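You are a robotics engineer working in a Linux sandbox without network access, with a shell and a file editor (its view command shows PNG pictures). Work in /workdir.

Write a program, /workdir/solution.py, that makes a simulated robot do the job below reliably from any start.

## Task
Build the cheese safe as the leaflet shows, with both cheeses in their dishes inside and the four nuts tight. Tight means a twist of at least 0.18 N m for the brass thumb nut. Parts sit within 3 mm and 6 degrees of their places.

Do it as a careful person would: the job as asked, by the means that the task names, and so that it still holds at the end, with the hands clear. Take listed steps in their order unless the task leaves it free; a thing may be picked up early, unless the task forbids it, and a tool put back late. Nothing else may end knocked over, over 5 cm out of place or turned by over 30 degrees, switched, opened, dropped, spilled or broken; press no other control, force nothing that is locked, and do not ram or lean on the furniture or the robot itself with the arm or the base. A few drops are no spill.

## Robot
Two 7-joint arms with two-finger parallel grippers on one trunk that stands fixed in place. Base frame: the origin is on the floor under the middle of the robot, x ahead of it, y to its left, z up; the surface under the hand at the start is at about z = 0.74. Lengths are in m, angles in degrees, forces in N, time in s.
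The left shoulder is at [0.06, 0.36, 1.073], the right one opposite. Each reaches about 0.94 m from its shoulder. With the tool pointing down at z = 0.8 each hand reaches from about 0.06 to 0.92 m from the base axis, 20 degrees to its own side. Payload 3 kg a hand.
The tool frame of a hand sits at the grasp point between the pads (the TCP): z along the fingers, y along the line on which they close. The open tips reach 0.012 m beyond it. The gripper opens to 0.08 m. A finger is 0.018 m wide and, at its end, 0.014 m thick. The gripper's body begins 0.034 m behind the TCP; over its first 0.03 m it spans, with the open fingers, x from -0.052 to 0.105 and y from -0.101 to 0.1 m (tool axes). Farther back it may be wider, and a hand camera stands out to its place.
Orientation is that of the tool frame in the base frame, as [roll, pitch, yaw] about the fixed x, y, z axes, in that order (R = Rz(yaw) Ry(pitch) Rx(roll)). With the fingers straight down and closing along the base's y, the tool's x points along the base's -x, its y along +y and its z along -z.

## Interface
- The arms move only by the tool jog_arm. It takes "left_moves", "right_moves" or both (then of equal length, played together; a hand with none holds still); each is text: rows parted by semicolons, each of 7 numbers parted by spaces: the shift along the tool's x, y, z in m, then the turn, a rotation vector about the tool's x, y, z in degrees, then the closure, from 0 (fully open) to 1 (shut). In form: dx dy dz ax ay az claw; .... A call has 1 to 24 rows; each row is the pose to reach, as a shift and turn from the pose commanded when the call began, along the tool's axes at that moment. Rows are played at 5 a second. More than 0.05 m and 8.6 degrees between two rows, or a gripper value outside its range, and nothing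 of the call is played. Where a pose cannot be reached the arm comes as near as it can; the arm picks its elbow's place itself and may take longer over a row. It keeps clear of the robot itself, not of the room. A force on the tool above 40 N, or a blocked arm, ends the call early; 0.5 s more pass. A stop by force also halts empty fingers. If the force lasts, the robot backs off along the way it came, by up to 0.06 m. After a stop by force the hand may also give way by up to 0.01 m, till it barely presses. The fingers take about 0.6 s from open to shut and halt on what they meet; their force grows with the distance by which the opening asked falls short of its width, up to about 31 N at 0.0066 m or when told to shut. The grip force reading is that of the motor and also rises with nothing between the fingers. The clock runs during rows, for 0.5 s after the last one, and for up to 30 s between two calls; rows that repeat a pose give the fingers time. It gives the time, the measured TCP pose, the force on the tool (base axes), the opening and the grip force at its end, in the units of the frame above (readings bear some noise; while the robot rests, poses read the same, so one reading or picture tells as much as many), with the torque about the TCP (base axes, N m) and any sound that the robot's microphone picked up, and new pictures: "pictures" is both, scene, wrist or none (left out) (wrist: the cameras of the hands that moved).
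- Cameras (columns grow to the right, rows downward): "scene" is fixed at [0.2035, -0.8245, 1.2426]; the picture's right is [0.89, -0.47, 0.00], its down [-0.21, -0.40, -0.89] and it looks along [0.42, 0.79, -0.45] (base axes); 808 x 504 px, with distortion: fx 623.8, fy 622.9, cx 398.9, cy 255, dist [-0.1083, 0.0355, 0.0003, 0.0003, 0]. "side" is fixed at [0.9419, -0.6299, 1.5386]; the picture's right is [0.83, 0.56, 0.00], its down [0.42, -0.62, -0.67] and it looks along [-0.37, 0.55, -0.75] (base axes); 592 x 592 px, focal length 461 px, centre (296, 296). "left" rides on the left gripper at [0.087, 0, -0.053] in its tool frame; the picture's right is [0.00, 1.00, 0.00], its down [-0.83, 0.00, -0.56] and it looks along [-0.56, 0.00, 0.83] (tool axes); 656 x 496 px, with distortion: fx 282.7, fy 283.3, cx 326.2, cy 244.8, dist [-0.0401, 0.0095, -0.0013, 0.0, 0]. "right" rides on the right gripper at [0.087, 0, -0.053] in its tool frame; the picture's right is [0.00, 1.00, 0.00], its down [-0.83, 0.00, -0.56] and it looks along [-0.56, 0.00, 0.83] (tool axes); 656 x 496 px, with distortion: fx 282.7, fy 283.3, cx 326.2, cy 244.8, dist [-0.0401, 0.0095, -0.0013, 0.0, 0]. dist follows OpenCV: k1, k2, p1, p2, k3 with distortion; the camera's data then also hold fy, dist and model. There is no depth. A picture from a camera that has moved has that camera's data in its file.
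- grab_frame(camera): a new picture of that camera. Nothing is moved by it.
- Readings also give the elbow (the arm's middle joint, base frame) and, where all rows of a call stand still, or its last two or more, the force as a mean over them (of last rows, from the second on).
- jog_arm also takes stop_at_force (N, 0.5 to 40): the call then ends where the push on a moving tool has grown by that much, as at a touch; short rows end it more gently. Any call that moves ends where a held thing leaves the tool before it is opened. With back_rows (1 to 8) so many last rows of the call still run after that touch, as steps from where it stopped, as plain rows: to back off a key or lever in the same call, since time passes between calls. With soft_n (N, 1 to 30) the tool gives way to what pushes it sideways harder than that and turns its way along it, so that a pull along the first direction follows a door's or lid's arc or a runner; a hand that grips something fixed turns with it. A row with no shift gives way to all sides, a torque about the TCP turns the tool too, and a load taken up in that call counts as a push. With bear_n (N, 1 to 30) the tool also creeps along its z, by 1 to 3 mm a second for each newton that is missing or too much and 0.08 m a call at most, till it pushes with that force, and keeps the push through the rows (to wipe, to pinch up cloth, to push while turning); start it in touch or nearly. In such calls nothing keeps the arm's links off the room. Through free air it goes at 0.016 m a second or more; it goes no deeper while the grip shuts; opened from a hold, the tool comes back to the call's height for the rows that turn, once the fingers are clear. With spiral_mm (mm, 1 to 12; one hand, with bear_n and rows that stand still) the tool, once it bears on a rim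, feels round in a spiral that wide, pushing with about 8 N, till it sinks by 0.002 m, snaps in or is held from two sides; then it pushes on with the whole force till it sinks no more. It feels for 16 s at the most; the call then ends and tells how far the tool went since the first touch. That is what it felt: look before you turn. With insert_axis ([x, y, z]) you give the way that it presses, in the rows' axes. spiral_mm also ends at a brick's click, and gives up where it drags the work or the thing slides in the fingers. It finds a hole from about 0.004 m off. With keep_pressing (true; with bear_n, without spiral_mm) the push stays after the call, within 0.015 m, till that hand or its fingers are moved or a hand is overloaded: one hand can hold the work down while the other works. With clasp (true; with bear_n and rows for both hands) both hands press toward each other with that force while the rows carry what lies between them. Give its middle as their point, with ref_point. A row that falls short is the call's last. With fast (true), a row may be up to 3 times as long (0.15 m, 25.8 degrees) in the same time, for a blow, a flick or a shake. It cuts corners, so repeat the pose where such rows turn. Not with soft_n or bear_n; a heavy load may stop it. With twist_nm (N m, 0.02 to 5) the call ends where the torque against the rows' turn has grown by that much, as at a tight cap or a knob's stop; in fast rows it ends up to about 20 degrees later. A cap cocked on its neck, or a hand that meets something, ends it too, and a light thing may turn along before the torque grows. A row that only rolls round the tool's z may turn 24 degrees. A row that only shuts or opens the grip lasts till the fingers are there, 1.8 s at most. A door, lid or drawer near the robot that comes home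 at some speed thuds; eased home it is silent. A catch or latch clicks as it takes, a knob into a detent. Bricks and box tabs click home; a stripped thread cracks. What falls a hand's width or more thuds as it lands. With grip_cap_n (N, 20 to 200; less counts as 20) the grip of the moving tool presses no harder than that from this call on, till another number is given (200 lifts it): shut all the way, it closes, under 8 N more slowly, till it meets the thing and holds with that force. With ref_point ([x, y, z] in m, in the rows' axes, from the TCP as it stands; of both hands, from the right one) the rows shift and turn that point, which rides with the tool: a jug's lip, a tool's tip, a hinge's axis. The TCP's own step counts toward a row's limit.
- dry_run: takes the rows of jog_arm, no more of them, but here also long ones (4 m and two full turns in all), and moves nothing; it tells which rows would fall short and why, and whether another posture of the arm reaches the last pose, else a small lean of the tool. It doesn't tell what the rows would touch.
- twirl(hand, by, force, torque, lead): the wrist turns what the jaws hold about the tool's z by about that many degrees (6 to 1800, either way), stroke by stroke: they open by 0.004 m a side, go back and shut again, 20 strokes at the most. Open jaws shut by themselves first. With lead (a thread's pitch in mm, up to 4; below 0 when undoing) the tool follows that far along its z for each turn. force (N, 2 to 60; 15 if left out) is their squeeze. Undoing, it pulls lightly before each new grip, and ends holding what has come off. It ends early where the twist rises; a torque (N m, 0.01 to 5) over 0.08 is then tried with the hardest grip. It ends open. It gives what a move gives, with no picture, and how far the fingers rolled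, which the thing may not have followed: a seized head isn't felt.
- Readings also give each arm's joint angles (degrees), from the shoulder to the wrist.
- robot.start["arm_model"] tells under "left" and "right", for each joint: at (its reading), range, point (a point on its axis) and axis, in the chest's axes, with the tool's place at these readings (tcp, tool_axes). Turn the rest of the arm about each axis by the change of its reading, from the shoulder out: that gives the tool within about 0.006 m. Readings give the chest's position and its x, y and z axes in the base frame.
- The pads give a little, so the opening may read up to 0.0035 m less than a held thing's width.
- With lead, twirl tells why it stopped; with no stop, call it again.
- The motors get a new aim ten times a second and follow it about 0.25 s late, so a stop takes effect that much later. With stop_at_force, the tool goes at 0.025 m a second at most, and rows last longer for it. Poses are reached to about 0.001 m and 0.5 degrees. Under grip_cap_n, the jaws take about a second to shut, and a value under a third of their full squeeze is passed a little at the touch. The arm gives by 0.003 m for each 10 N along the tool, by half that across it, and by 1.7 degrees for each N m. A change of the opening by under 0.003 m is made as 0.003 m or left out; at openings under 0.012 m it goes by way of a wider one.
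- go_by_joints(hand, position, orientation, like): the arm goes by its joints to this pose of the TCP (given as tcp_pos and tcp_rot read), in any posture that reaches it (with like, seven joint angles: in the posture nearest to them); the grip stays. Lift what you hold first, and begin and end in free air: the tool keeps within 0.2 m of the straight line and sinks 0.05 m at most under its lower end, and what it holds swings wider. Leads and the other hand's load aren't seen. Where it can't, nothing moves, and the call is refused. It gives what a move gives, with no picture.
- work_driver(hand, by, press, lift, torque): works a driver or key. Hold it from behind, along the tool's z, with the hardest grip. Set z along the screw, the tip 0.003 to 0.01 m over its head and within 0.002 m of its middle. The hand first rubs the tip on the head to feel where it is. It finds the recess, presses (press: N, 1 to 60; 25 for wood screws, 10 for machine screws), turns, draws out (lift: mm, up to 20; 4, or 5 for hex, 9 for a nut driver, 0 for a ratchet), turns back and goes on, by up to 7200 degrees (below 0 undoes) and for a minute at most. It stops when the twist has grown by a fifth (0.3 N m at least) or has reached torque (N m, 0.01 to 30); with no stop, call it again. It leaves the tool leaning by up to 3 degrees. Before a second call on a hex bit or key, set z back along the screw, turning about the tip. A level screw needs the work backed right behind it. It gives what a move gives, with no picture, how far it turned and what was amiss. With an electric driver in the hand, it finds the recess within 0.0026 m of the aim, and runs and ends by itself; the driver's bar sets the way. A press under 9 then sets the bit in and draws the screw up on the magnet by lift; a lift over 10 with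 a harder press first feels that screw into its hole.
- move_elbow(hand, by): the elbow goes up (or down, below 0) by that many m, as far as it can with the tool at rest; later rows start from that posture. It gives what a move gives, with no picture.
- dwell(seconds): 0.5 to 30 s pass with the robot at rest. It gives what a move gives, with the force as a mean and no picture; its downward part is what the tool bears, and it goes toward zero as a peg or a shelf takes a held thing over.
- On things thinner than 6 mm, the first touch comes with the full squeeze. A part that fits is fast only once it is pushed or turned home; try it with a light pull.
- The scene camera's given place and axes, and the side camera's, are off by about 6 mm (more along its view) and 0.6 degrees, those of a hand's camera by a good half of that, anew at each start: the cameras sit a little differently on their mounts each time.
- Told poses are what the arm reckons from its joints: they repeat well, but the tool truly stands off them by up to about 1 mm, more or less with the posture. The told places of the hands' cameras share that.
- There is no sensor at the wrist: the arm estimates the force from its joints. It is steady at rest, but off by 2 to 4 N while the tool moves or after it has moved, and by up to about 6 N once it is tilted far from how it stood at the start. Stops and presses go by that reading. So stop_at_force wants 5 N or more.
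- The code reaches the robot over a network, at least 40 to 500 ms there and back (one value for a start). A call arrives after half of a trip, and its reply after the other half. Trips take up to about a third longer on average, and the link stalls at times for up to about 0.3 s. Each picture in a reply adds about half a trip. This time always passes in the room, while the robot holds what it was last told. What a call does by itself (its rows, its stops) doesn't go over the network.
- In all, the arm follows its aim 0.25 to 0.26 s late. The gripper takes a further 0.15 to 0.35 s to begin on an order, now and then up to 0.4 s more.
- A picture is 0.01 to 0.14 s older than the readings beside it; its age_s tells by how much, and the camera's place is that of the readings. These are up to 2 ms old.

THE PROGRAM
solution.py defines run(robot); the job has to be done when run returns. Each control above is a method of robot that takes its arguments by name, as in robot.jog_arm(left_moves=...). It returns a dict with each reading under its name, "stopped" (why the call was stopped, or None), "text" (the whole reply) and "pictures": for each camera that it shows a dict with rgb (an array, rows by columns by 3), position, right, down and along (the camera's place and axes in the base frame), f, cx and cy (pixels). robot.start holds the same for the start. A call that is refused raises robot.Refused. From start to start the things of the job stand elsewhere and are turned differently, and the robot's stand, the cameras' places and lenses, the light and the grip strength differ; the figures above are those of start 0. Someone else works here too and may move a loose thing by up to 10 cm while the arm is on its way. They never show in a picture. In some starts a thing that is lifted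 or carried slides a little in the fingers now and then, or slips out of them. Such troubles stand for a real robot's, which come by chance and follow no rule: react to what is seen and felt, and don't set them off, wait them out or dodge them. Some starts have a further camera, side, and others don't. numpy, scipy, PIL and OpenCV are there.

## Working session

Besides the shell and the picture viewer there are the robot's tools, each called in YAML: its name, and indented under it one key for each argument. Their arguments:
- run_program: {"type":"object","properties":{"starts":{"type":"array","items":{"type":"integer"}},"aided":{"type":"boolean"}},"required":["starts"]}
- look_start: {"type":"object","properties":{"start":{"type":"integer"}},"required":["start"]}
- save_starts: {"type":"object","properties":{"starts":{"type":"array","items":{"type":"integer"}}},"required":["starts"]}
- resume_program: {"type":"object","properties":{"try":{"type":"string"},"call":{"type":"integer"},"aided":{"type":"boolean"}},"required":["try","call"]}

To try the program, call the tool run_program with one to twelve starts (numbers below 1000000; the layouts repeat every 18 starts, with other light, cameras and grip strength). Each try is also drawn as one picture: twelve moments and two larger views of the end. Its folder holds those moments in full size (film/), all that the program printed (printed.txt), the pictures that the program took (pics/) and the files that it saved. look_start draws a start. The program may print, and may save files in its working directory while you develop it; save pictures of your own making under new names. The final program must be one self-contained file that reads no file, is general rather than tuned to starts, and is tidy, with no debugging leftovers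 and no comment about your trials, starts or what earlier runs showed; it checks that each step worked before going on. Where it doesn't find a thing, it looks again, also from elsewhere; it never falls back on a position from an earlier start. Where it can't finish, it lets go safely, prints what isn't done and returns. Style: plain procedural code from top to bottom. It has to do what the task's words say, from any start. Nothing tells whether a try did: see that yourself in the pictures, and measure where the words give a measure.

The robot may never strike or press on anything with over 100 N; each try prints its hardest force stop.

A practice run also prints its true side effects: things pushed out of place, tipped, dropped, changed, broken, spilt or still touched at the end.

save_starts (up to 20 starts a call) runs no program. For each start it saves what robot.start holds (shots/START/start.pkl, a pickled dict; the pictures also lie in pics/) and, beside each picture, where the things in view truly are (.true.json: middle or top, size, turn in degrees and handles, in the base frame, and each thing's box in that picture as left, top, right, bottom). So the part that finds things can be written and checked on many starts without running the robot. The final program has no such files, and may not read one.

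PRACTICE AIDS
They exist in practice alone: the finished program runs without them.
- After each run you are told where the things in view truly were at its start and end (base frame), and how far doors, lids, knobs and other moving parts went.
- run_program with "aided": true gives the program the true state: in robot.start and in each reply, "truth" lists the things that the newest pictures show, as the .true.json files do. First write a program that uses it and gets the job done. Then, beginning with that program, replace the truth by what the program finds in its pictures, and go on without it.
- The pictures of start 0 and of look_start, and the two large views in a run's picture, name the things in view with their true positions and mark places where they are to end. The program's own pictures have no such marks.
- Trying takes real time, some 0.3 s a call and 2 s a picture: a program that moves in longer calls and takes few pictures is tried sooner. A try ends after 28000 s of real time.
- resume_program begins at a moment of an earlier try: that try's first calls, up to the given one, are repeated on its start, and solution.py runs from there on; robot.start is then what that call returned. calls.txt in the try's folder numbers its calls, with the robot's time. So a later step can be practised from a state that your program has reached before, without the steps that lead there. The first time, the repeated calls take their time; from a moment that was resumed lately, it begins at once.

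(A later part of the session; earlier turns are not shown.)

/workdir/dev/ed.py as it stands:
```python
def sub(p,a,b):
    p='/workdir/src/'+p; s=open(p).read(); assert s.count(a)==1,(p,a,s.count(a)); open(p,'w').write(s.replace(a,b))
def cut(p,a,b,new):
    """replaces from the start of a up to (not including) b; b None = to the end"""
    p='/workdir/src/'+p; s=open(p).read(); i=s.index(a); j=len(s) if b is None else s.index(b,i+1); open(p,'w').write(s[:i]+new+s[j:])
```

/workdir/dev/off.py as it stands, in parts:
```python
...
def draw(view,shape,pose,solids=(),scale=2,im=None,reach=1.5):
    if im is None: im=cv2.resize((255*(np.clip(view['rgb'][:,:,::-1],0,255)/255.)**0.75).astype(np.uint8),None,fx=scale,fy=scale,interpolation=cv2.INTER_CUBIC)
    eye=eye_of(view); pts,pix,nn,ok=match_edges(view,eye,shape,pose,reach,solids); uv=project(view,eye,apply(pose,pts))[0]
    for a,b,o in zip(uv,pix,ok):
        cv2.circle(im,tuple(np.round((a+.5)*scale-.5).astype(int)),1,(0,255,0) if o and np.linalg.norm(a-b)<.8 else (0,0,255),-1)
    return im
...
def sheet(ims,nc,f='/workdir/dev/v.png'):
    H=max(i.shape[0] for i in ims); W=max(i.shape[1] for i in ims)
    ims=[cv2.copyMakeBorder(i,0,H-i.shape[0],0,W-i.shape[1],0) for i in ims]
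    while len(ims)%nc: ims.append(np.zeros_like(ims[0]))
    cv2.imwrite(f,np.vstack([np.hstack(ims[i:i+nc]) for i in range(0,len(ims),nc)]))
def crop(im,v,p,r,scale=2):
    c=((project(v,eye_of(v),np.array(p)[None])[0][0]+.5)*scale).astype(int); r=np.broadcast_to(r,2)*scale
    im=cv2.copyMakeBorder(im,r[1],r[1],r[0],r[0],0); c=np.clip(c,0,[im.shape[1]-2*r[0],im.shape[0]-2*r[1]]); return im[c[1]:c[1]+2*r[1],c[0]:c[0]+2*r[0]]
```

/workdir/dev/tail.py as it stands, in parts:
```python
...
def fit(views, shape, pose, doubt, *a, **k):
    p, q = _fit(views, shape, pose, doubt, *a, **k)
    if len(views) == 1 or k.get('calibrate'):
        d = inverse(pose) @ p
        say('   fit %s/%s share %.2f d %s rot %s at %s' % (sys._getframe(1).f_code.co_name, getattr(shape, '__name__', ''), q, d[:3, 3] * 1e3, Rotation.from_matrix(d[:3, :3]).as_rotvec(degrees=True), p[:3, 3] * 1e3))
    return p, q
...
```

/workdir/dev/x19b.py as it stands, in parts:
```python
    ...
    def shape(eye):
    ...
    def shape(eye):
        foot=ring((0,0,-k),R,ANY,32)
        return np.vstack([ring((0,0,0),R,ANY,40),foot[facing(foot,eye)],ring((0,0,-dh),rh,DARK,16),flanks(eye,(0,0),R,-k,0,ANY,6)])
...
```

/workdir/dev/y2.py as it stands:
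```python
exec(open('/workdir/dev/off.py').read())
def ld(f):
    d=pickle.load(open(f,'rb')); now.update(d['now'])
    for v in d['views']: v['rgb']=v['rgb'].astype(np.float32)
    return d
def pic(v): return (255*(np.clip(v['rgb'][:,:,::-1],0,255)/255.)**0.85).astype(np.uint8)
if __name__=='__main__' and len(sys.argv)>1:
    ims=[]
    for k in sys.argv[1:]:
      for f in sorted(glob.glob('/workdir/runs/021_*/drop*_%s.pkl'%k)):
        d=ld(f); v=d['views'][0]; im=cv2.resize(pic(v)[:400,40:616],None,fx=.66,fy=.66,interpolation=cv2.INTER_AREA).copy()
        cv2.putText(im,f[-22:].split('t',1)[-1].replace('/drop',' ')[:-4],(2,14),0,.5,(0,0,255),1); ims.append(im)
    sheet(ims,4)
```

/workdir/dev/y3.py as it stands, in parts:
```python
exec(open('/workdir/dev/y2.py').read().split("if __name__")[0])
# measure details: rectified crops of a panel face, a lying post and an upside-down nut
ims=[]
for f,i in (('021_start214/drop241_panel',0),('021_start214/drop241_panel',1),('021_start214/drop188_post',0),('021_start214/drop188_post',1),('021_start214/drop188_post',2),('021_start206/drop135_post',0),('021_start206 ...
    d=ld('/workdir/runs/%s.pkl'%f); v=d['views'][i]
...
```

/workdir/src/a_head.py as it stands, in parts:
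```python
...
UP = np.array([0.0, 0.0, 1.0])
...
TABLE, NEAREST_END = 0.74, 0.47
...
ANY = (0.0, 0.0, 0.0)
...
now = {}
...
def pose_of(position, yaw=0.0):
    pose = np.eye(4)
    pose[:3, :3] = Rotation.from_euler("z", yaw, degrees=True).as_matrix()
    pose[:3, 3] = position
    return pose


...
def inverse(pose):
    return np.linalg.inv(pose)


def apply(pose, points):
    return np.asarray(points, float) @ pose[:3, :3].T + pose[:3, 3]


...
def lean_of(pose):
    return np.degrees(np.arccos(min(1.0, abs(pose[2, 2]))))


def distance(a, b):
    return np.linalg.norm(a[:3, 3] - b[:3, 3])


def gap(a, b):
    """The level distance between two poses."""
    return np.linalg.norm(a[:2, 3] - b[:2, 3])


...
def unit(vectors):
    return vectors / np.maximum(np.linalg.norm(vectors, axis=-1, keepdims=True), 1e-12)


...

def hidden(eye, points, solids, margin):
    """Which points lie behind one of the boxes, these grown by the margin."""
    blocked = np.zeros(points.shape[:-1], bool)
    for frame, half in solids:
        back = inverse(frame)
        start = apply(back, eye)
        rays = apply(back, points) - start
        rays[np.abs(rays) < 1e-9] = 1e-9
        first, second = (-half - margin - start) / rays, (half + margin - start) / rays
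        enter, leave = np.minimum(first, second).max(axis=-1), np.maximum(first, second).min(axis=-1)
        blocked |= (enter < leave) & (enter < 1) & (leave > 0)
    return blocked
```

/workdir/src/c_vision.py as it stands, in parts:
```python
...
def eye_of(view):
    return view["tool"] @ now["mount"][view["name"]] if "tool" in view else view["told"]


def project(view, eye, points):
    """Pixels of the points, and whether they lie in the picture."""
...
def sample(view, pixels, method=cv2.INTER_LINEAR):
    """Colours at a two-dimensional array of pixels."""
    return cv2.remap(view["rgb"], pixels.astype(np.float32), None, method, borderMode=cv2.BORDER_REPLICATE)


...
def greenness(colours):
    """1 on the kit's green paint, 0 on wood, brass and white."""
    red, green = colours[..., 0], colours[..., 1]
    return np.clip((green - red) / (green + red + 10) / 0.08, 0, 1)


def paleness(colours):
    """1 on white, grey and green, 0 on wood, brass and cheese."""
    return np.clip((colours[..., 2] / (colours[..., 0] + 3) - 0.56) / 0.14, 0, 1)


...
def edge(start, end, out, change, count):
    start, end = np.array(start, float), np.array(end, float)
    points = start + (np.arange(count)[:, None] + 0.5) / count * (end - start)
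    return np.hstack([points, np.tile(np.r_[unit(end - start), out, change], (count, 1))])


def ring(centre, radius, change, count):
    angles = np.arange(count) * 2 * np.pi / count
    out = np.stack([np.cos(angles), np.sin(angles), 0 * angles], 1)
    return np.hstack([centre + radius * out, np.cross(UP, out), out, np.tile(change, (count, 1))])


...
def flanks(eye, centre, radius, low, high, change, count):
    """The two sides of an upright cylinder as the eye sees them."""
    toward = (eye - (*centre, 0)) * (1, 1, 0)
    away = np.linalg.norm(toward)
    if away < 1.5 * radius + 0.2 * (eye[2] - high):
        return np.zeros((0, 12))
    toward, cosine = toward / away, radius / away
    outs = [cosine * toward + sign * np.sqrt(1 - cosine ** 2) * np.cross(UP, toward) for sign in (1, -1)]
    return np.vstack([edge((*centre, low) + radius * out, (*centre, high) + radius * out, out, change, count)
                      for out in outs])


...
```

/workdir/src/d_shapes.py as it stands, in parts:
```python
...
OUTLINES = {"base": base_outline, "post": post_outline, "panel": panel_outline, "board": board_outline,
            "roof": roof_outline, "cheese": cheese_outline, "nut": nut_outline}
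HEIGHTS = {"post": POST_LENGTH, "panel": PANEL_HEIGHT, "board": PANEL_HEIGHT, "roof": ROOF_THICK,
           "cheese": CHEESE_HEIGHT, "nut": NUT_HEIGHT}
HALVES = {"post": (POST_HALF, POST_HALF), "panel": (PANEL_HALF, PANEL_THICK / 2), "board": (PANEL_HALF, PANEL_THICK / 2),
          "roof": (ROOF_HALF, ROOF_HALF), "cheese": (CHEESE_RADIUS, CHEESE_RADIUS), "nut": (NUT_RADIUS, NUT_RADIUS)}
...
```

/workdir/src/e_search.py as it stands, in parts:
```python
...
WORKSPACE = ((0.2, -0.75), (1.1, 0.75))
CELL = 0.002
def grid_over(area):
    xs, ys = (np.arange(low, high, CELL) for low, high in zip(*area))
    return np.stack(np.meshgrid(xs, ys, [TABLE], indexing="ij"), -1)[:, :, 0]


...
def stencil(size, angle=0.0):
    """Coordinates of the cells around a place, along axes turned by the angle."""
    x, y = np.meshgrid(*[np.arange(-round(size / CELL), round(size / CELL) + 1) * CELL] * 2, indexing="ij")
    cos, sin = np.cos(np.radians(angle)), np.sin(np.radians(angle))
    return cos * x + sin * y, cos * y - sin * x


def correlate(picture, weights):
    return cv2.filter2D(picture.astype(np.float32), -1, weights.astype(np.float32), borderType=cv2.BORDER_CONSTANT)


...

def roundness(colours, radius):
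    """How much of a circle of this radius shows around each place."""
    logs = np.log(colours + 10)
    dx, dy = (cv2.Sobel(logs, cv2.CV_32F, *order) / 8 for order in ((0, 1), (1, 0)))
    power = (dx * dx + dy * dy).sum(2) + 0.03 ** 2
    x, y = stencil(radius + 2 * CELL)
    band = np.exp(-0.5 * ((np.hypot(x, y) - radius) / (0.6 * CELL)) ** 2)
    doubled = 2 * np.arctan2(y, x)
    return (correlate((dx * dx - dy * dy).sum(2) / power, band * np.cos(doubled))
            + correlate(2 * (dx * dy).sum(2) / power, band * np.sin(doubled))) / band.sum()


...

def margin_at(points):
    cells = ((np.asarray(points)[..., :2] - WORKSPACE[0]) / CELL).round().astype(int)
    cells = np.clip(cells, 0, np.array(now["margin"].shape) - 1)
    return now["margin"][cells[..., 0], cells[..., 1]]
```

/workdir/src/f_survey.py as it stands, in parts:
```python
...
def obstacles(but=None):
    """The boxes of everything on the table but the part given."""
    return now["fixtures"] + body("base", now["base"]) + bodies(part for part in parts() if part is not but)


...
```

View /workdir/dev/v.png

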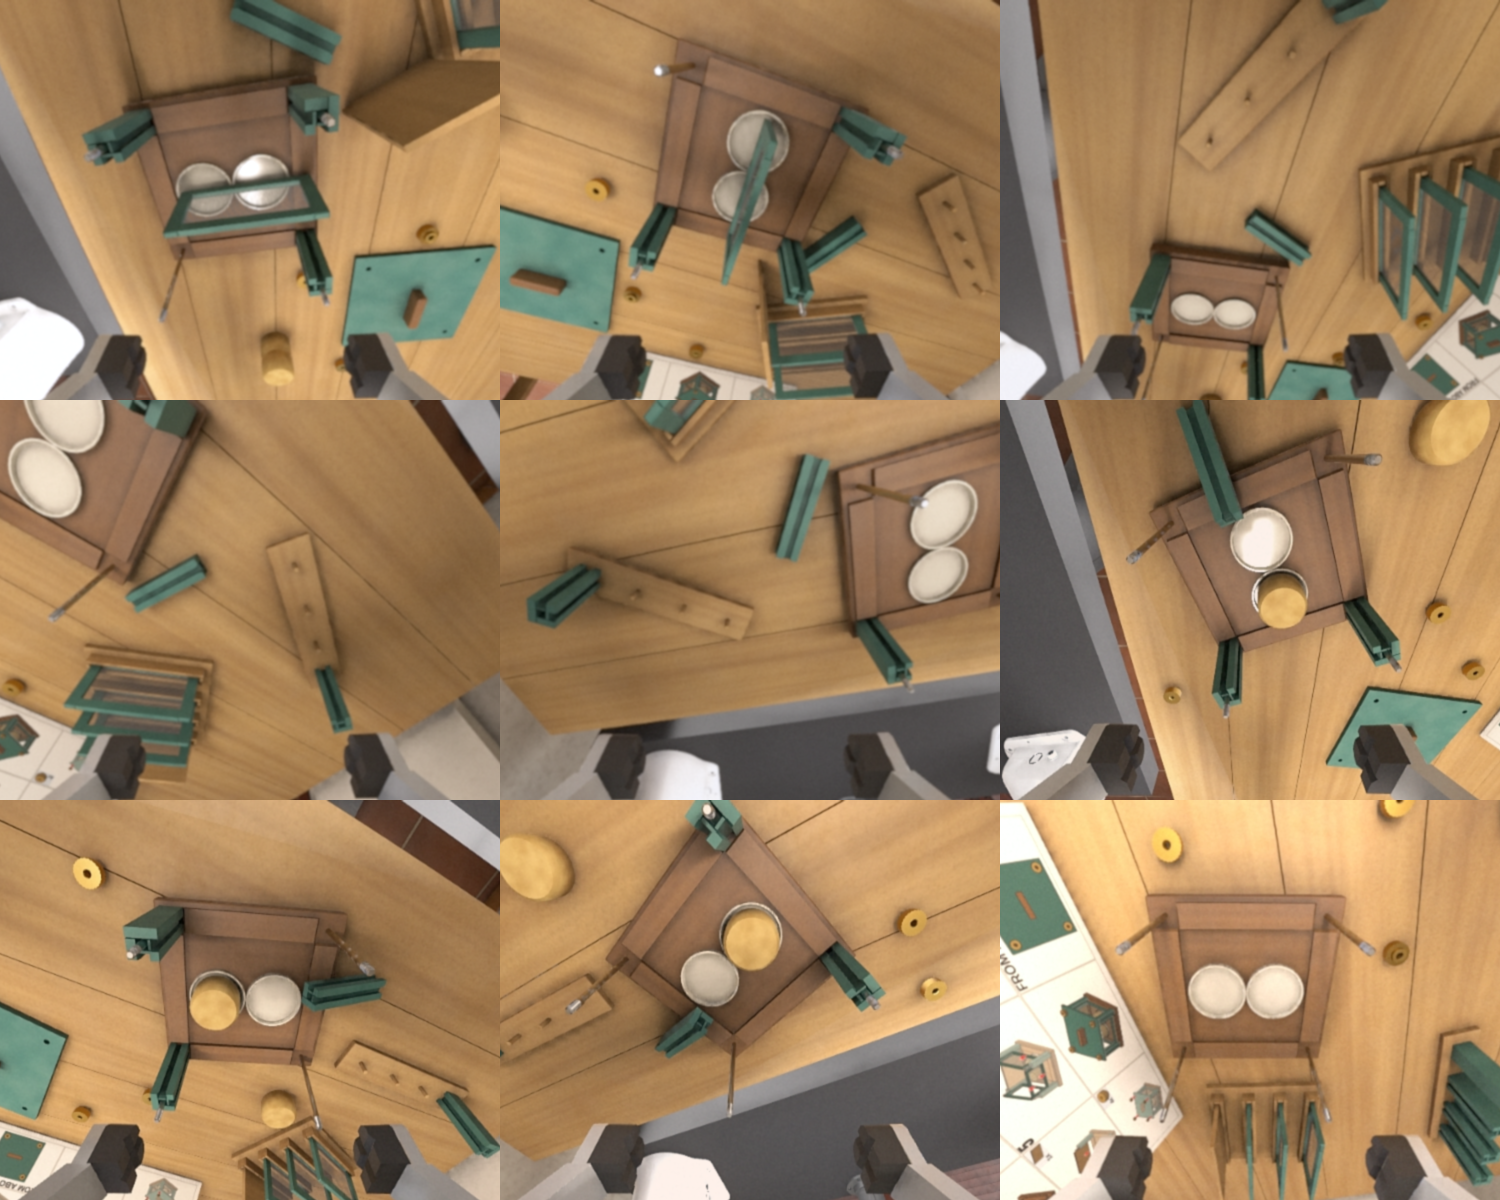

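```bash
cd /workdir && python3 - <<'E'
exec(open('dev/ed.py').read())
cut('a_head.py','def hidden(','\0' if False else None,'''def first_hit(eye, points, solids, margin):
    """At what share of the way to each point a ray from the eye meets one of the boxes, these grown by the margin."""
    nearest = np.full(points.shape[:-1], 9.0)
    for frame, half in solids:
        back = inverse(frame)
        start = apply(back, eye)
        rays = apply(back, points) - start
        rays[np.abs(rays) < 1e-9] = 1e-9
        first, second = (-half - margin - start) / rays, (half + margin - start) / rays
        enter, leave = np.minimum(first, second).max(axis=-1), np.maximum(first, second).min(axis=-1)
        nearest = np.where((enter < leave) & (leave > 0), np.minimum(nearest, enter), nearest)
    return nearest


def hidden(eye, points, solids, margin):
    return first_hit(eye, points, solids, margin) < 1


''')
sub('e_search.py','''def roundness(colours, radius):
    """How much of a circle of this radius shows around each place."""
    logs = np.log(colours + 10)
    dx, dy = (cv2.Sobel(logs, cv2.CV_32F, *order) / 8 for order in ((0, 1), (1, 0)))
    power = (dx * dx + dy * dy).sum(2) + 0.03 ** 2
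    x, y = stencil(radius + 2 * CELL)
    band = np.exp(-0.5 * ((np.hypot(x, y) - radius) / (0.6 * CELL)) ** 2)
    doubled = 2 * np.arctan2(y, x)
    return (correlate((dx * dx - dy * dy).sum(2) / power, band * np.cos(doubled))
            + correlate(2 * (dx * dy).sum(2) / power, band * np.sin(doubled))) / band.sum()
''','''def edge_directions(colours, faint):
    """Cosine and sine of twice the direction across the edges, counted from the first axis. Faint edges fade out."""
    logs = np.log(colours + 10)
    dx, dy = (cv2.Sobel(logs, cv2.CV_32F, *order) / 8 for order in ((0, 1), (1, 0)))
    power = (dx * dx + dy * dy).sum(2) + faint ** 2
    return (dx * dx - dy * dy).sum(2) / power, 2 * (dx * dy).sum(2) / power


def roundness(colours, radius):
    """How much of a circle of this radius shows around each place."""
    cosine, sine = edge_directions(colours, 0.03)
    x, y = stencil(radius + 2 * CELL)
    band = np.exp(-0.5 * ((np.hypot(x, y) - radius) / (0.6 * CELL)) ** 2)
    doubled = 2 * np.arctan2(y, x)
    return (correlate(cosine, band * np.cos(doubled)) + correlate(sine, band * np.sin(doubled))) / band.sum()
''')
E
cat > src/i_lost.py <<'E'
# ---------------------------------------------------------------- finding a part that lies anyhow

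def middle_of(kind):
    return pose_of((0, 0, -HEIGHTS[kind] / 2))


def wire(kind):
    """Points on a part's edges, from its middle: place, direction, and the normals of the two faces that meet there."""
    (x, y), half, edges = HALVES[kind], HEIGHTS[kind] / 2 * UP, []
    if kind in ("nut", "cheese"):
        corners = ring(np.zeros(3), x, ANY, 12)[:, :3]
    else:
        corners = np.array([(x, y, 0), (-x, y, 0), (-x, -y, 0), (x, -y, 0)])
    outs = np.cross(unit(np.roll(corners, -1, 0) - corners), UP)
    for start, end, out, before in zip(corners, np.roll(corners, -1, 0), outs, np.roll(outs, 1, 0)):
        edges += [(start + half, end + half, out, UP), (start - half, end - half, out, -UP),
                  (start - half, start + half, out, before)]
    spacing = max(2 * x, HEIGHTS[kind]) / 6 if len(corners) == 4 else 0.02
    return np.vstack([edge(*line, round(np.linalg.norm(line[1] - line[0]) / spacing)) for line in edges])


def clues(view, kind, solids, blur):
    """Maps of the view: edges of the part's colour, by their direction, and the depth of what is known to be there."""
    eye, (rows, columns) = eye_of(view), view["rgb"].shape[:2]
    lens = np.vstack([np.c_[np.diag(view["focal"]), view["centre"]], UP])
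    pixels = np.mgrid[0.5:columns:2, 0.5:rows:2].T
    rays = cv2.undistortPoints(pixels.reshape(-1, 1, 2), lens, np.array(view["dist"])).reshape(pixels.shape)
    depth = first_hit(eye[:3, 3], apply(eye, np.dstack([rays, np.ones(rays.shape[:2])])), view["solids"] + solids, 0.002)
    colour = greenness(view["rgb"]) if kind in ("post", "panel", "roof") else 1 - paleness(view["rgb"])
    colour = ndimage.maximum_filter(colour, 5)
    maps = [colour * values for values in edge_directions(view["rgb"], 0.03)]
    maps = [blur * (ndimage.gaussian_filter(values, blur) - ndimage.gaussian_filter(values, 3 * blur)) for values in maps]
    return dict(view, rgb=np.dstack(maps + [depth.repeat(2, 0).repeat(2, 1)]).astype(np.float32))


def evidence(maps, kind, poses):
    """How well the contour of the part, with its middle at each of the poses, agrees with the maps."""
    points, total = wire(kind).astype(np.float32), 0
    for view in maps:
        local = (inverse(eye_of(view)) @ poses).astype(np.float32)
        place, along, one, other = (points[:, at:at + 3] @ local[:, :3, :3].transpose(0, 2, 1) for at in (0, 3, 6, 9))
        place += local[:, None, :3, 3]
        pixels, inside = project(view, np.eye(4), place)
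        cosine, sine, depth = sample(view, pixels).transpose(2, 0, 1)
        u, v = (along[..., :2] * place[..., 2:] - place[..., :2] * along[..., 2:]).transpose(2, 0, 1)
        agreement = np.tanh(1.5 * (cosine * (u * u - v * v) - sine * 2 * u * v) / (u * u + v * v + 1e-9))
        contour = (one * place).sum(-1) * (other * place).sum(-1) < 0
        total += ((agreement - 0.3) * (contour & inside & (place[..., 2] < depth))).sum(1)
    return total / len(points)


def lowest(kind, poses):
    """The height of the part's lowest point over the table, with its middle at each of the poses."""
    x, y, z = np.abs(poses[..., 2, :3] * (*HALVES[kind], HEIGHTS[kind] / 2)).T
    return poses[..., 2, 3] - TABLE - z - (np.hypot(x, y) if kind in ("nut", "cheese") else x + y)


def guesses(kind, last, spread, count, dice):
    """Poses in which a part may have come to rest: as it was or on any face, level or leaning, low or on something."""
    faces = Rotation.create_group("O")[dice.integers(24, size=count)].as_matrix()
    as_it_was = dice.random(count) < 0.4
    faces[as_it_was] = last[:3, :3]
    yaws = dice.normal(size=count) * np.where(as_it_was, 0.3, 9)
    leans = dice.normal(size=(count, 3)) * dice.choice([0, 0, 0.1, 0.4], (count, 1))
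    poses = np.tile(np.eye(4), (count, 1, 1))
    poses[:, :3, :3] = (Rotation.from_rotvec(leans) * Rotation.from_euler("z", yaws)).as_matrix() @ faces
    poses[:, :2, 3] = last[:2, 3] + dice.normal(size=(count, 2)) * dice.choice([0.2, 0.5, 1], (count, 1)) * spread
    poses[:, 2, 3] = dice.random(count) * dice.choice([0, 0.04, 0.16], count) - lowest(kind, poses)
    return poses


def best_distinct(poses, scores, count):
    """The best poses, no two of them at about the same place."""
    order = np.argsort(-scores)
    first = np.unique(np.round(poses[order, :3, 3] / 0.008), axis=0, return_index=True)[1]
    return poses[order[np.sort(first)[:count]]]


def hunt(kind, views, last, solids, spread=0.12):
    """Likely poses of a part that was lost near its last pose: many guesses, of which the best are bettered by trial."""
    dice, size = np.random.default_rng(0), np.linalg.norm((*HALVES[kind], HEIGHTS[kind] / 2))
    poses = guesses(kind, last @ middle_of(kind), spread, 200000, dice)
    for blur, count in ((4, 2000), (2.5, 300), (1.3, 40)):
        maps = [clues(view, kind, solids, blur) for view in views]
        batches = np.array_split(poses, len(poses) // 5000 + 1)
        poses = best_distinct(poses, np.concatenate([evidence(maps, kind, batch) for batch in batches]), count)
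        scores = evidence(maps, kind, poses)
        for _ in range(80):
            steps = dice.normal(size=(len(poses), 6)) * (dice.random((len(poses), 6)) < 0.4) * 0.0012 * blur
            trials = poses.copy()
            trials[:, :3, :3] = poses[:, :3, :3] @ Rotation.from_rotvec(1.5 * steps[:, 3:] / size).as_matrix()
            trials[:, :3, 3] += (poses[:, :3, :3] @ steps[:, :3, None])[..., 0]
            trials[:, 2, 3] -= np.minimum(lowest(kind, trials) + 0.001, 0)
            tried = evidence(maps, kind, trials)
            poses[tried > scores], scores = trials[tried > scores], np.maximum(tried, scores)
    now["score"] = scores.max()
    return best_distinct(poses, scores, 6) @ inverse(middle_of(kind))


E
cat > dev/y4.py <<'E'
exec(open('/workdir/dev/y2.py').read().split("if __name__")[0])
import os
ims=[]; tag=sys.argv[1]
for k in sys.argv[2:]:
  for f in sorted(glob.glob('/workdir/runs/021_*/drop*_%s.pkl'%k if '/' not in k else '/workdir/runs/021_start%s*'%k)):
    d=ld(f); V=d['views']; p=d['part']; kind=p['kind']; t=time.time(); S=obstacles()
    P=hunt(kind,V,p['pose'],S); t=time.time()-t
    R=[fit(V,OUTLINES[kind],q,(.003,.003,.003,5,5,5),(3,2,1.5),S) for q in P]
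    name=f.split('start')[1][:-4]; q=R[0][0]; m=q@middle_of(kind)
    print(name,'%.0fs score %.2f'%(t,now['score']),'lean %.0f low %.0f off %.0f'%(lean_of(q),lowest(kind,m[None])[0]*1e3,gap(m,p['pose'])*1e3),' '.join('%.2f@%.0f'%(s,distance(r@middle_of(kind),m)*1e3) for r,s in R),flush=True)
    for v in V[:2]:
        im=cv2.resize(crop(draw(v,OUTLINES[kind],q,S,1),v,m[:3,3],{'nut':45,'cheese':70}.get(kind,120),1),(190,190)); cv2.putText(im,name,(2,14),0,.4,(255,0,0),1); ims.append(im)
sheet(ims,8,'/workdir/dev/%s.png'%tag)
E
export OMP_NUM_THREADS=1 OPENBLAS_NUM_THREADS=1; python3 dev/y4.py v panel board > /tmp/o1 & python3 dev/y4.py v2 post cheese > /tmp/o2; wait; cat /tmp/o1 /tmp/o2
```

```text
115/drop183_panel 11s score 0.14 lean 0 low 11 off 41 0.99@0 0.72@7 0.70@7 0.52@487 0.47@340 0.67@308
199/drop180_panel 12s score 0.23 lean 0 low 29 off 30 0.93@0 0.56@14 0.52@17 0.00@342 0.28@375 0.12@308
200/drop282_panel 12s score 0.07 lean 0 low 11 off 0 0.99@0 0.99@0 0.54@7 0.55@7 0.54@7 0.30@334
203/drop236_panel 12s score 0.11 lean 0 low 11 off 25 0.97@0 0.73@2 0.00@360 0.00@296 0.23@26 0.16@346
206/drop186_panel 11s score 0.15 lean 0 low 12 off 44 0.90@0 0.60@78 0.78@436 0.05@361 0.05@404 0.25@554
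209/drop219_panel 11s score 0.09 lean 3 low 19 off 384 0.94@0 0.49@380 0.45@553 0.39@388 0.64@86 0.42@370
210/drop187_panel 11s score 0.16 lean 0 low 28 off 0 0.95@0 0.78@372 0.73@9 0.74@354 0.74@347 0.77@303
213/drop183_panel 11s score 0.06 lean 2 low 19 off 250 0.74@0 0.00@378 0.67@12 0.55@532 0.20@376 0.00@58
214/drop241_panel 10s score 0.18 lean 0 low 29 off 0 0.85@0 0.48@290 0.23@393 0.34@370 0.88@344 0.07@411
215/drop294_panel 11s score 0.05 lean 3 low 12 off 36 0.40@0 0.30@406 0.11@428 0.53@67 0.13@326 0.34@72
115/drop167_board 11s score 0.14 lean 87 low -3 off 228 0.75@0 0.90@507 0.60@130 0.68@248 0.61@415 0.50@132
199/drop164_board 11s score 0.25 lean 89 low 22 off 63 0.85@0 0.85@0 0.00@242 0.60@207 0.42@98 0.63@110
200/drop267_board 11s score 0.15 lean 1 low 15 off 131 0.00@0 0.58@481 0.71@363 0.75@360 0.45@424 0.54@336
203/drop218_board 11s score 0.11 lean 70 low -2 off 257 0.69@0 0.63@26 0.67@260 0.69@37 0.91@223 0.64@78
206/drop170_board 11s score 0.12 lean 0 low -1 off 172 0.86@0 0.57@368 0.88@278 0.45@297 0.66@466 0.41@634
209/drop202_board 11s score 0.11 lean 84 low 11 off 79 0.73@0 0.66@40 0.55@27 0.52@55 0.68@334 0.78@37
210/drop169_board 11s score 0.27 lean 69 low -1 off 73 0.85@0 0.84@221 0.54@491 0.97@288 0.84@184 0.70@126
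213/drop167_board 10s score 0.14 lean 74 low 1 off 150 0.77@0 0.90@55 0.65@37 0.63@41 0.73@5 0.83@193
214/drop224_board 10s score 0.11 lean 83 low 13 off 15 0.62@0 0.53@96 0.72@78 0.51@269 0.58@80 0.47@72
215/drop278_board 11s score 0.12 lean 80 low -2 off 198 0.48@0 0.55@82 0.54@62 0.46@216 0.00@345 0.92@203
115/drop133_post 10s score 0.44 lean 84 low -2 off 59 0.89@0 0.39@17 0.48@20 0.35@39 0.06@431 0.23@142
199/drop087_post 10s score 0.15 lean 0 low 12 off 44 0.94@0 0.58@35 0.64@179 0.80@224 0.33@248 0.55@224
200/drop233_post 10s score 0.11 lean 0 low 11 off 0 0.93@0 0.92@0 0.27@247 0.18@221 0.28@244 0.43@312
203/drop175_post 11s score 0.12 lean 67 low 98 off 230 0.44@0 0.95@241 0.63@313 0.47@354 0.38@187 0.53@18
206/drop135_post 10s score 0.24 lean 65 low -1 off 113 0.83@0 0.82@0 0.51@375 0.31@452 0.39@355 0.33@291
209/drop166_post 10s score 0.18 lean 0 low 11 off 53 0.93@0 0.54@344 0.36@262 0.32@219 0.29@239 0.24@256
210/drop135_post 10s score 0.18 lean 0 low 11 off 31 0.92@0 0.93@0 0.50@295 0.35@154 0.30@149 0.34@152
213/drop134_post 10s score 0.18 lean 0 low 12 off 39 0.88@0 0.56@19 0.50@322 0.37@194 0.24@452 0.64@391
214/drop188_post 10s score 0.16 lean 90 low -2 off 95 0.70@0 0.44@238 0.24@293 0.62@255 0.34@213 0.00@255
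215/drop123_post 10s score 0.13 lean 75 low -3 off 154 0.59@0 0.90@11 0.38@111 0.17@266 0.30@119 0.38@370
115/drop065_cheese 13s score 0.06 lean 44 low 23 off 263 0.67@0 0.55@109 0.49@355 0.66@276 0.75@85 0.54@187
200/drop061_cheese 13s score 0.07 lean 80 low 5 off 337 0.68@0 0.65@22 0.54@27 0.55@80 0.61@43 0.57@449
203/drop063_cheese 13s score 0.13 lean 8 low 21 off 3 0.48@0 0.88@278 0.61@4 0.98@280 0.89@229 0.67@282
206/drop063_cheese 12s score 0.09 lean 37 low 0 off 35 0.56@0 0.66@1 0.51@67 0.54@409 0.79@396 0.56@397
209/drop068_cheese 12s score 0.13 lean 13 low 18 off 4 0.63@0 0.50@5 0.58@69 0.49@69 0.82@384 0.46@312
210/drop067_cheese 12s score 0.19 lean 14 low -0 off 72 0.75@0 0.75@0 0.57@1 0.54@265 0.91@91 0.51@248
213/drop062_cheese 12s score 0.15 lean 13 low 22 off 12 0.78@0 0.50@79 0.51@78 0.50@290 0.83@475 0.90@377
214/drop064_cheese 12s score 0.17 lean 13 low 24 off 15 0.78@0 0.52@3 0.45@81 0.53@82 0.63@314 0.92@402/workdir/src/c_vision.py:100: RuntimeWarning: invalid value encountered in sqrt
  outs = [cosine * toward + sign * np.sqrt(1 - cosine ** 2) * np.cross(UP, toward) for sign in (1, -1)]
```

View /workdir/dev/v.png

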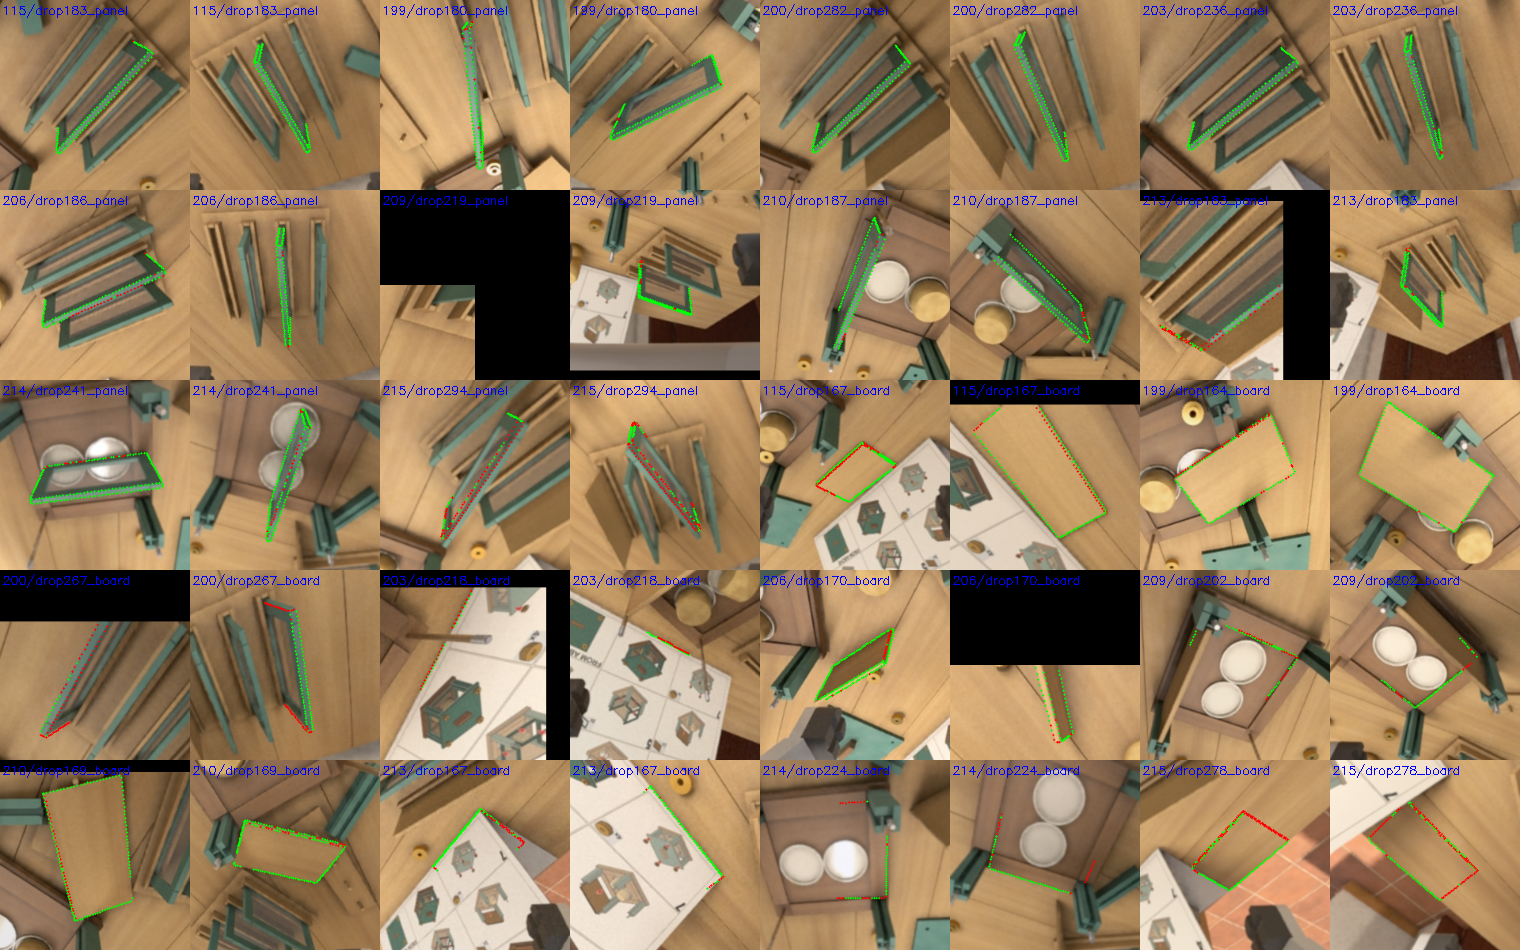

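```bash
cd /workdir && cat > dev/y5.py <<'E'
exec(open('/workdir/dev/y2.py').read().split("if __name__")[0])
ims=[]
for f in ('214/drop224_board','203/drop218_board','199/drop043_nut','209/drop202_board','203/drop043_nut','215/drop123_post'):
    d=ld('/workdir/runs/021_start%s.pkl'%f); v=d['views'][0]; c=v['rgb']
    y=np.clip((0.8-c[...,2]/(c[...,1]+1))/0.4,0,1)
    cs=edge_directions(c,0.03); e=np.hypot(*cs)
    ims.append(np.hstack([cv2.resize(x[:400,78:578],(250,200),interpolation=cv2.INTER_AREA) for x in (pic(v),np.dstack([(y*255).astype(np.uint8)]*3),np.dstack([(e*255).astype(np.uint8)]*3))]))
sheet(ims,2)
E
python3 dev/y5.py
```

```text
(no output)
```

View /workdir/dev/v.png

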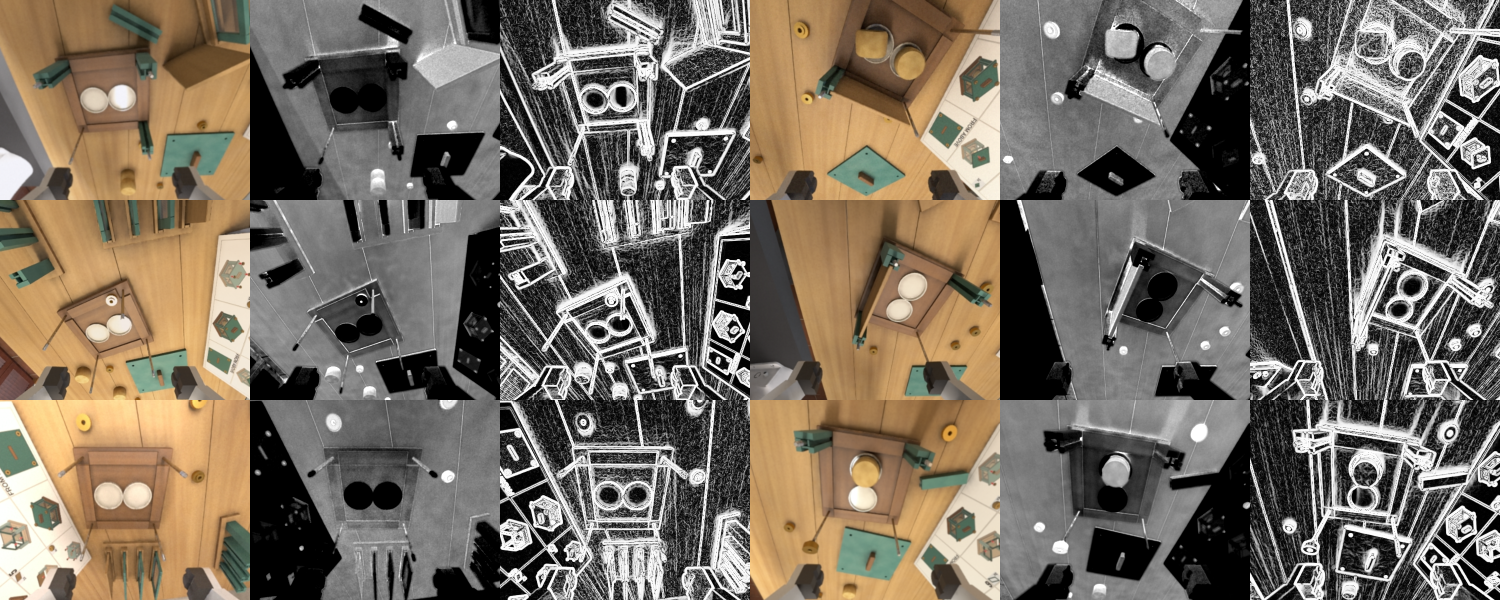

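```bash
cd /workdir && python3 - <<'E'
exec(open('dev/ed.py').read())
sub('e_search.py','''def edge_directions(colours, faint):
    """Cosine and sine of twice the direction across the edges, counted from the first axis. Faint edges fade out."""
    logs = np.log(colours + 10)
    dx, dy = (cv2.Sobel(logs, cv2.CV_32F, *order) / 8 for order in ((0, 1), (1, 0)))
    power = (dx * dx + dy * dy).sum(2) + faint ** 2
    return (dx * dx - dy * dy).sum(2) / power, 2 * (dx * dy).sum(2) / power
''','''def edge_directions(colours):
    """Cosine and sine of twice the direction across the edges, counted from the first axis, and the edges' power."""
    logs = np.log(colours + 10)
    dx, dy = (cv2.Sobel(logs, cv2.CV_32F, *order) / 8 for order in ((0, 1), (1, 0)))
    power = (dx * dx + dy * dy).sum(2) + 0.03 ** 2
    return (dx * dx - dy * dy).sum(2) / power, 2 * (dx * dy).sum(2) / power, power
''')
sub('e_search.py','cosine, sine = edge_directions(colours, 0.03)','cosine, sine, _ = edge_directions(colours)')
sub('c_vision.py','if away < 1.5 * radius + 0.2 * (eye[2] - high):','if away < 1.5 * radius + 0.2 * abs(eye[2] - high):')
cut('i_lost.py','def clues(',None,'''def kinship(kind, colours):
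    """1 where the colour may be that of the part."""
    if kind in ("post", "panel", "roof"):
        return greenness(colours)
    blue = colours[..., 2] / (colours[..., 1] + 1)
    glint = (kind == "nut") & (colours[..., 1] > 235)
    return np.maximum(glint, np.clip(({"nut": 0.58, "cheese": 0.65, "board": 0.74}[kind] - blue) / 0.08, 0, 1))


def clues(view, kind, solids, blur):
    """Maps of the view: its edges, by their direction, the part's colour and the depth of what is known to be there."""
    eye, (rows, columns) = eye_of(view), view["rgb"].shape[:2]
    lens = np.vstack([np.c_[np.diag(view["focal"]), view["centre"]], UP])
    pixels = np.mgrid[0.5:columns:2, 0.5:rows:2].T
    rays = cv2.undistortPoints(pixels.reshape(-1, 1, 2), lens, np.array(view["dist"])).reshape(pixels.shape)
    depth = first_hit(eye[:3, 3], apply(eye, np.dstack([rays, np.ones(rays.shape[:2])])), view["solids"] + solids, 0.002)
    colour = kinship(kind, view["rgb"])
    cosine, sine, power = edge_directions(view["rgb"])
    weight = ndimage.maximum_filter(colour, 5) * (power / ndimage.maximum_filter(power, 3)) ** 3
    maps = [ndimage.gaussian_filter(weight * values, blur) * 2 * blur for values in (cosine, sine)]
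    maps += [ndimage.gaussian_filter(colour, blur / 2), depth.repeat(2, 0).repeat(2, 1)]
    return dict(view, rgb=np.dstack(maps).astype(np.float32))


def relief(solids):
    """The heights of the boxes over the workspace."""
    grid = grid_over(WORKSPACE)
    return TABLE + 100 * np.maximum(0, 1 - first_hit(np.array([0.6, 0, TABLE + 100]), grid, solids, -0.002))


def heights_over(ground, kind, poses):
    """How high the points of the part's wire are over the ground, with its middle at each of the poses."""
    points = wire(kind)[:, :3] @ poses[:, :3, :3].transpose(0, 2, 1) + poses[:, None, :3, 3]
    return points[..., 2] - look_up(ground, points)


def evidence(maps, ground, kind, poses):
    """How well the part, with its middle at each of the poses, agrees with the maps and rests on the ground."""
    rim, heights = wire(kind).astype(np.float32), heights_over(ground, kind, poses)
    inner = rim[::3, :3] * (0.9 if kind == "panel" else 0.7)
    total = -0.5 * np.clip(-heights / 0.02, 0, 1).mean(1) - np.clip(heights.min(1) - 0.01, 0, 0.05)
    for view in maps:
        local = (inverse(eye_of(view)) @ poses).astype(np.float32)
        turn = local[:, :3, :3].transpose(0, 2, 1)
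        places = np.vstack([rim[:, :3], inner]) @ turn + local[:, None, :3, 3]
        pixels, inside = project(view, np.eye(4), places)
        cosine, sine, colour, depth = sample(view, pixels).transpose(2, 0, 1)
        shown = inside & (places[..., 2] < depth)
        total += 0.15 * ((colour - 1) * shown)[:, len(rim):].mean(1)
        places, cosine, sine, shown = (values[:, :len(rim)] for values in (places, cosine, sine, shown))
        along, one, other = (rim[:, at:at + 3] @ turn for at in (3, 6, 9))
        u, v = (along[..., :2] * places[..., 2:] - places[..., :2] * along[..., 2:]).transpose(2, 0, 1)
        agreement = np.tanh(np.maximum(0, cosine * (u * u - v * v) - sine * 2 * u * v) / (u * u + v * v + 1e-9))
        contour = (one * places).sum(-1) * (other * places).sum(-1) < 0
        total += ((agreement - 0.3) * (contour & shown)).mean(1)
    return total


def guesses(kind, last, ground, spread, count, dice):
    """Poses in which a part may have come to rest: as it was or on any face, level or leaning, on whatever is there."""
    faces = Rotation.create_group("O").as_matrix()[dice.integers(24, size=count)]
    as_it_was = dice.random(count) < 0.4
    faces[as_it_was] = last[:3, :3]
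    yaws = dice.normal(size=count) * np.where(as_it_was, 0.3, 9)
    leans = dice.normal(size=(count, 3)) * dice.choice([0, 0, 0.1, 0.4], (count, 1))
    poses = np.tile(np.eye(4), (count, 1, 1))
    poses[:, :3, :3] = (Rotation.from_rotvec(leans) * Rotation.from_euler("z", yaws)).as_matrix() @ faces
    poses[:, :2, 3] = last[:2, 3] + dice.normal(size=(count, 2)) * dice.choice([0.1, 0.4, 1], (count, 1)) * spread
    rests = np.quantile(heights_over(ground, kind, poses), [0, 0.1], axis=1)[dice.integers(2, size=count), range(count)]
    poses[:, 2, 3] = dice.normal(size=count) * dice.choice([0, 0.015], count) - rests
    return poses


def best_distinct(poses, scores, count):
    """The best poses, no two of them at about the same place."""
    order = np.argsort(-scores)
    first = np.unique(np.round(poses[order, :3, 3] / 0.008), axis=0, return_index=True)[1]
    return poses[order[np.sort(first)[:count]]]


def hunt(kind, views, last, solids, spread=0.12):
    """Likely poses of a part that was lost near its last pose: many guesses, of which the best are bettered by trial."""
    dice, size, ground = np.random.default_rng(0), np.linalg.norm((*HALVES[kind], HEIGHTS[kind] / 2)), relief(solids)
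    batches = [guesses(kind, last @ middle_of(kind), ground, spread, 5000, dice) for _ in range(40)]
    for blur, count in ((4, 2000), (2.2, 300), (1.2, 40)):
        maps = [clues(view, kind, solids, blur) for view in views]
        poses = best_distinct(np.vstack(batches), np.hstack([evidence(maps, ground, kind, b) for b in batches]), count)
        scores = evidence(maps, ground, kind, poses)
        for _ in range(80):
            steps = dice.normal(size=(len(poses), 6)) * (dice.random((len(poses), 6)) < 0.4) * 0.0012 * blur
            trials = poses.copy()
            trials[:, :3, :3] = poses[:, :3, :3] @ Rotation.from_rotvec(1.5 * steps[:, 3:] / size).as_matrix()
            trials[:, :3, 3] += (poses[:, :3, :3] @ steps[:, :3, None])[..., 0]
            tried = evidence(maps, ground, kind, trials)
            poses[tried > scores], scores = trials[tried > scores], np.maximum(tried, scores)
        batches = [poses]
    far = np.linalg.norm(poses[:, :3, 3] - poses[np.argmax(scores), :3, 3], axis=1) > 0.02
    now["score"] = scores.max(), scores[far].max(initial=-1)
    return best_distinct(poses, scores, 6) @ inverse(middle_of(kind))


''')
cut('e_search.py','def margin_at(',None,'''def look_up(values, points):
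    """The values of a map of the workspace under the points."""
    cells = ((np.asarray(points)[..., :2] - WORKSPACE[0]) / CELL).round().astype(int)
    cells = np.clip(cells, 0, np.array(values.shape) - 1)
    return values[cells[..., 0], cells[..., 1]]


def margin_at(points):
    return look_up(now["margin"], points)


''')
E
python3 - <<'E'
s=open('/workdir/dev/y4.py').read()
s=s.replace("for q in P]","for q in P[:1]]").replace("'%.0fs score %.2f'%(t,now['score'])","'%.0fs score %.2f next %.2f'%(t,*now['score'])").replace("lowest(kind,m[None])[0]*1e3","heights_over(relief([]),kind,m[None]).min()*1e3").replace("'%.2f@%.0f'%(s,distance(r@middle_of(kind),m)*1e3)","'%.2f moved %.0f'%(s,distance(r,P[0])*1e3)")
open('/workdir/dev/y4.py','w').write(s)
E
export OMP_NUM_THREADS=1 OPENBLAS_NUM_THREADS=1; python3 dev/y4.py v panel board > /tmp/o1 & python3 dev/y4.py v2 post cheese > /tmp/o2; wait; cat /tmp/o1 /tmp/o2
```

```text
115/drop183_panel 15s score 0.06 next 0.06 lean 87 low 11 off 442 0.48 moved 1
199/drop180_panel 14s score 0.15 next 0.08 lean 0 low 29 off 30 0.93 moved 1
200/drop282_panel 15s score 0.00 next 0.00 lean 27 low 945 off 277 0.00 moved 0
203/drop236_panel 16s score 0.01 next 0.01 lean 88 low 283 off 160 0.00 moved 0
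206/drop186_panel 15s score 0.07 next 0.07 lean 73 low 16 off 426 0.44 moved 1
209/drop219_panel 16s score 0.08 next 0.05 lean 27 low 7 off 356 0.50 moved 2
210/drop187_panel 15s score 0.13 next 0.11 lean 0 low 28 off 5 0.79 moved 3
213/drop183_panel 15s score 0.26 next 0.12 lean 75 low 1 off 241 0.80 moved 2
214/drop241_panel 15s score 0.36 next 0.18 lean 0 low 29 off 0 0.86 moved 0
215/drop294_panel 15s score 0.17 next 0.07 lean 0 low 30 off 35 0.95 moved 0
115/drop167_board 16s score 0.33 next 0.20 lean 89 low -3 off 229 0.85 moved 5
199/drop164_board 16s score 0.26 next 0.14 lean 89 low 23 off 63 0.85 moved 1
200/drop267_board 15s score 0.19 next 0.17 lean 88 low 38 off 71 0.51 moved 2
203/drop218_board 16s score 0.19 next 0.11 lean 0 low 28 off 2 0.89 moved 3
206/drop170_board 16s score 0.21 next 0.18 lean 0 low -1 off 172 0.86 moved 2
209/drop202_board 15s score 0.18 next 0.16 lean 17 low -2 off 27 0.43 moved 2
210/drop169_board 16s score 0.27 next 0.23 lean 69 low -1 off 73 0.85 moved 1
213/drop167_board 15s score 0.14 next 0.14 lean 80 low 2 off 323 0.61 moved 3
214/drop224_board 15s score 0.29 next 0.17 lean 90 low -0 off 150 0.70 moved 2
215/drop278_board 15s score 0.18 next 0.18 lean 53 low 5 off 192 0.38 moved 3
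115/drop133_post 13s score 0.43 next 0.12 lean 84 low -1 off 59 0.90 moved 1
199/drop087_post 12s score 0.15 next 0.11 lean 86 low 43 off 202 0.21 moved 1
200/drop233_post 13s score 0.22 next 0.14 lean 0 low 11 off 0 0.92 moved 1
203/drop175_post 13s score 0.17 next 0.13 lean 0 low 12 off 1 0.96 moved 1
206/drop135_post 14s score 0.30 next 0.10 lean 65 low -1 off 113 0.82 moved 3
209/drop166_post 13s score 0.29 next 0.12 lean 0 low 11 off 53 0.93 moved 1
210/drop135_post 13s score 0.32 next 0.09 lean 0 low 11 off 31 0.92 moved 2
213/drop134_post 13s score 0.20 next 0.08 lean 0 low 12 off 39 0.90 moved 0
214/drop188_post 13s score 0.39 next 0.09 lean 90 low -2 off 96 0.70 moved 2
215/drop123_post 13s score 0.24 next 0.11 lean 89 low -2 off 155 0.90 moved 2
115/drop065_cheese 17s score 0.17 next 0.02 lean 15 low -7 off 17 0.45 moved 2
200/drop061_cheese 17s score 0.16 next 0.03 lean 0 low -1 off 10 0.71 moved 3
203/drop063_cheese 18s score 0.18 next 0.02 lean 0 low 24 off 1 0.76 moved 4
206/drop063_cheese 18s score 0.19 next 0.01 lean 18 low -8 off 204 0.48 moved 3
209/drop068_cheese 18s score 0.21 next 0.08 lean 21 low 19 off 1 0.46 moved 3
210/drop067_cheese 17s score 0.22 next 0.01 lean 14 low 0 off 72 0.75 moved 4
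213/drop062_cheese 17s score 0.18 next 0.04 lean 12 low 24 off 12 0.76 moved 3
214/drop064_cheese 18s score 0.19 next 0.02 lean 13 low 24 off 15 0.78 moved 3
```

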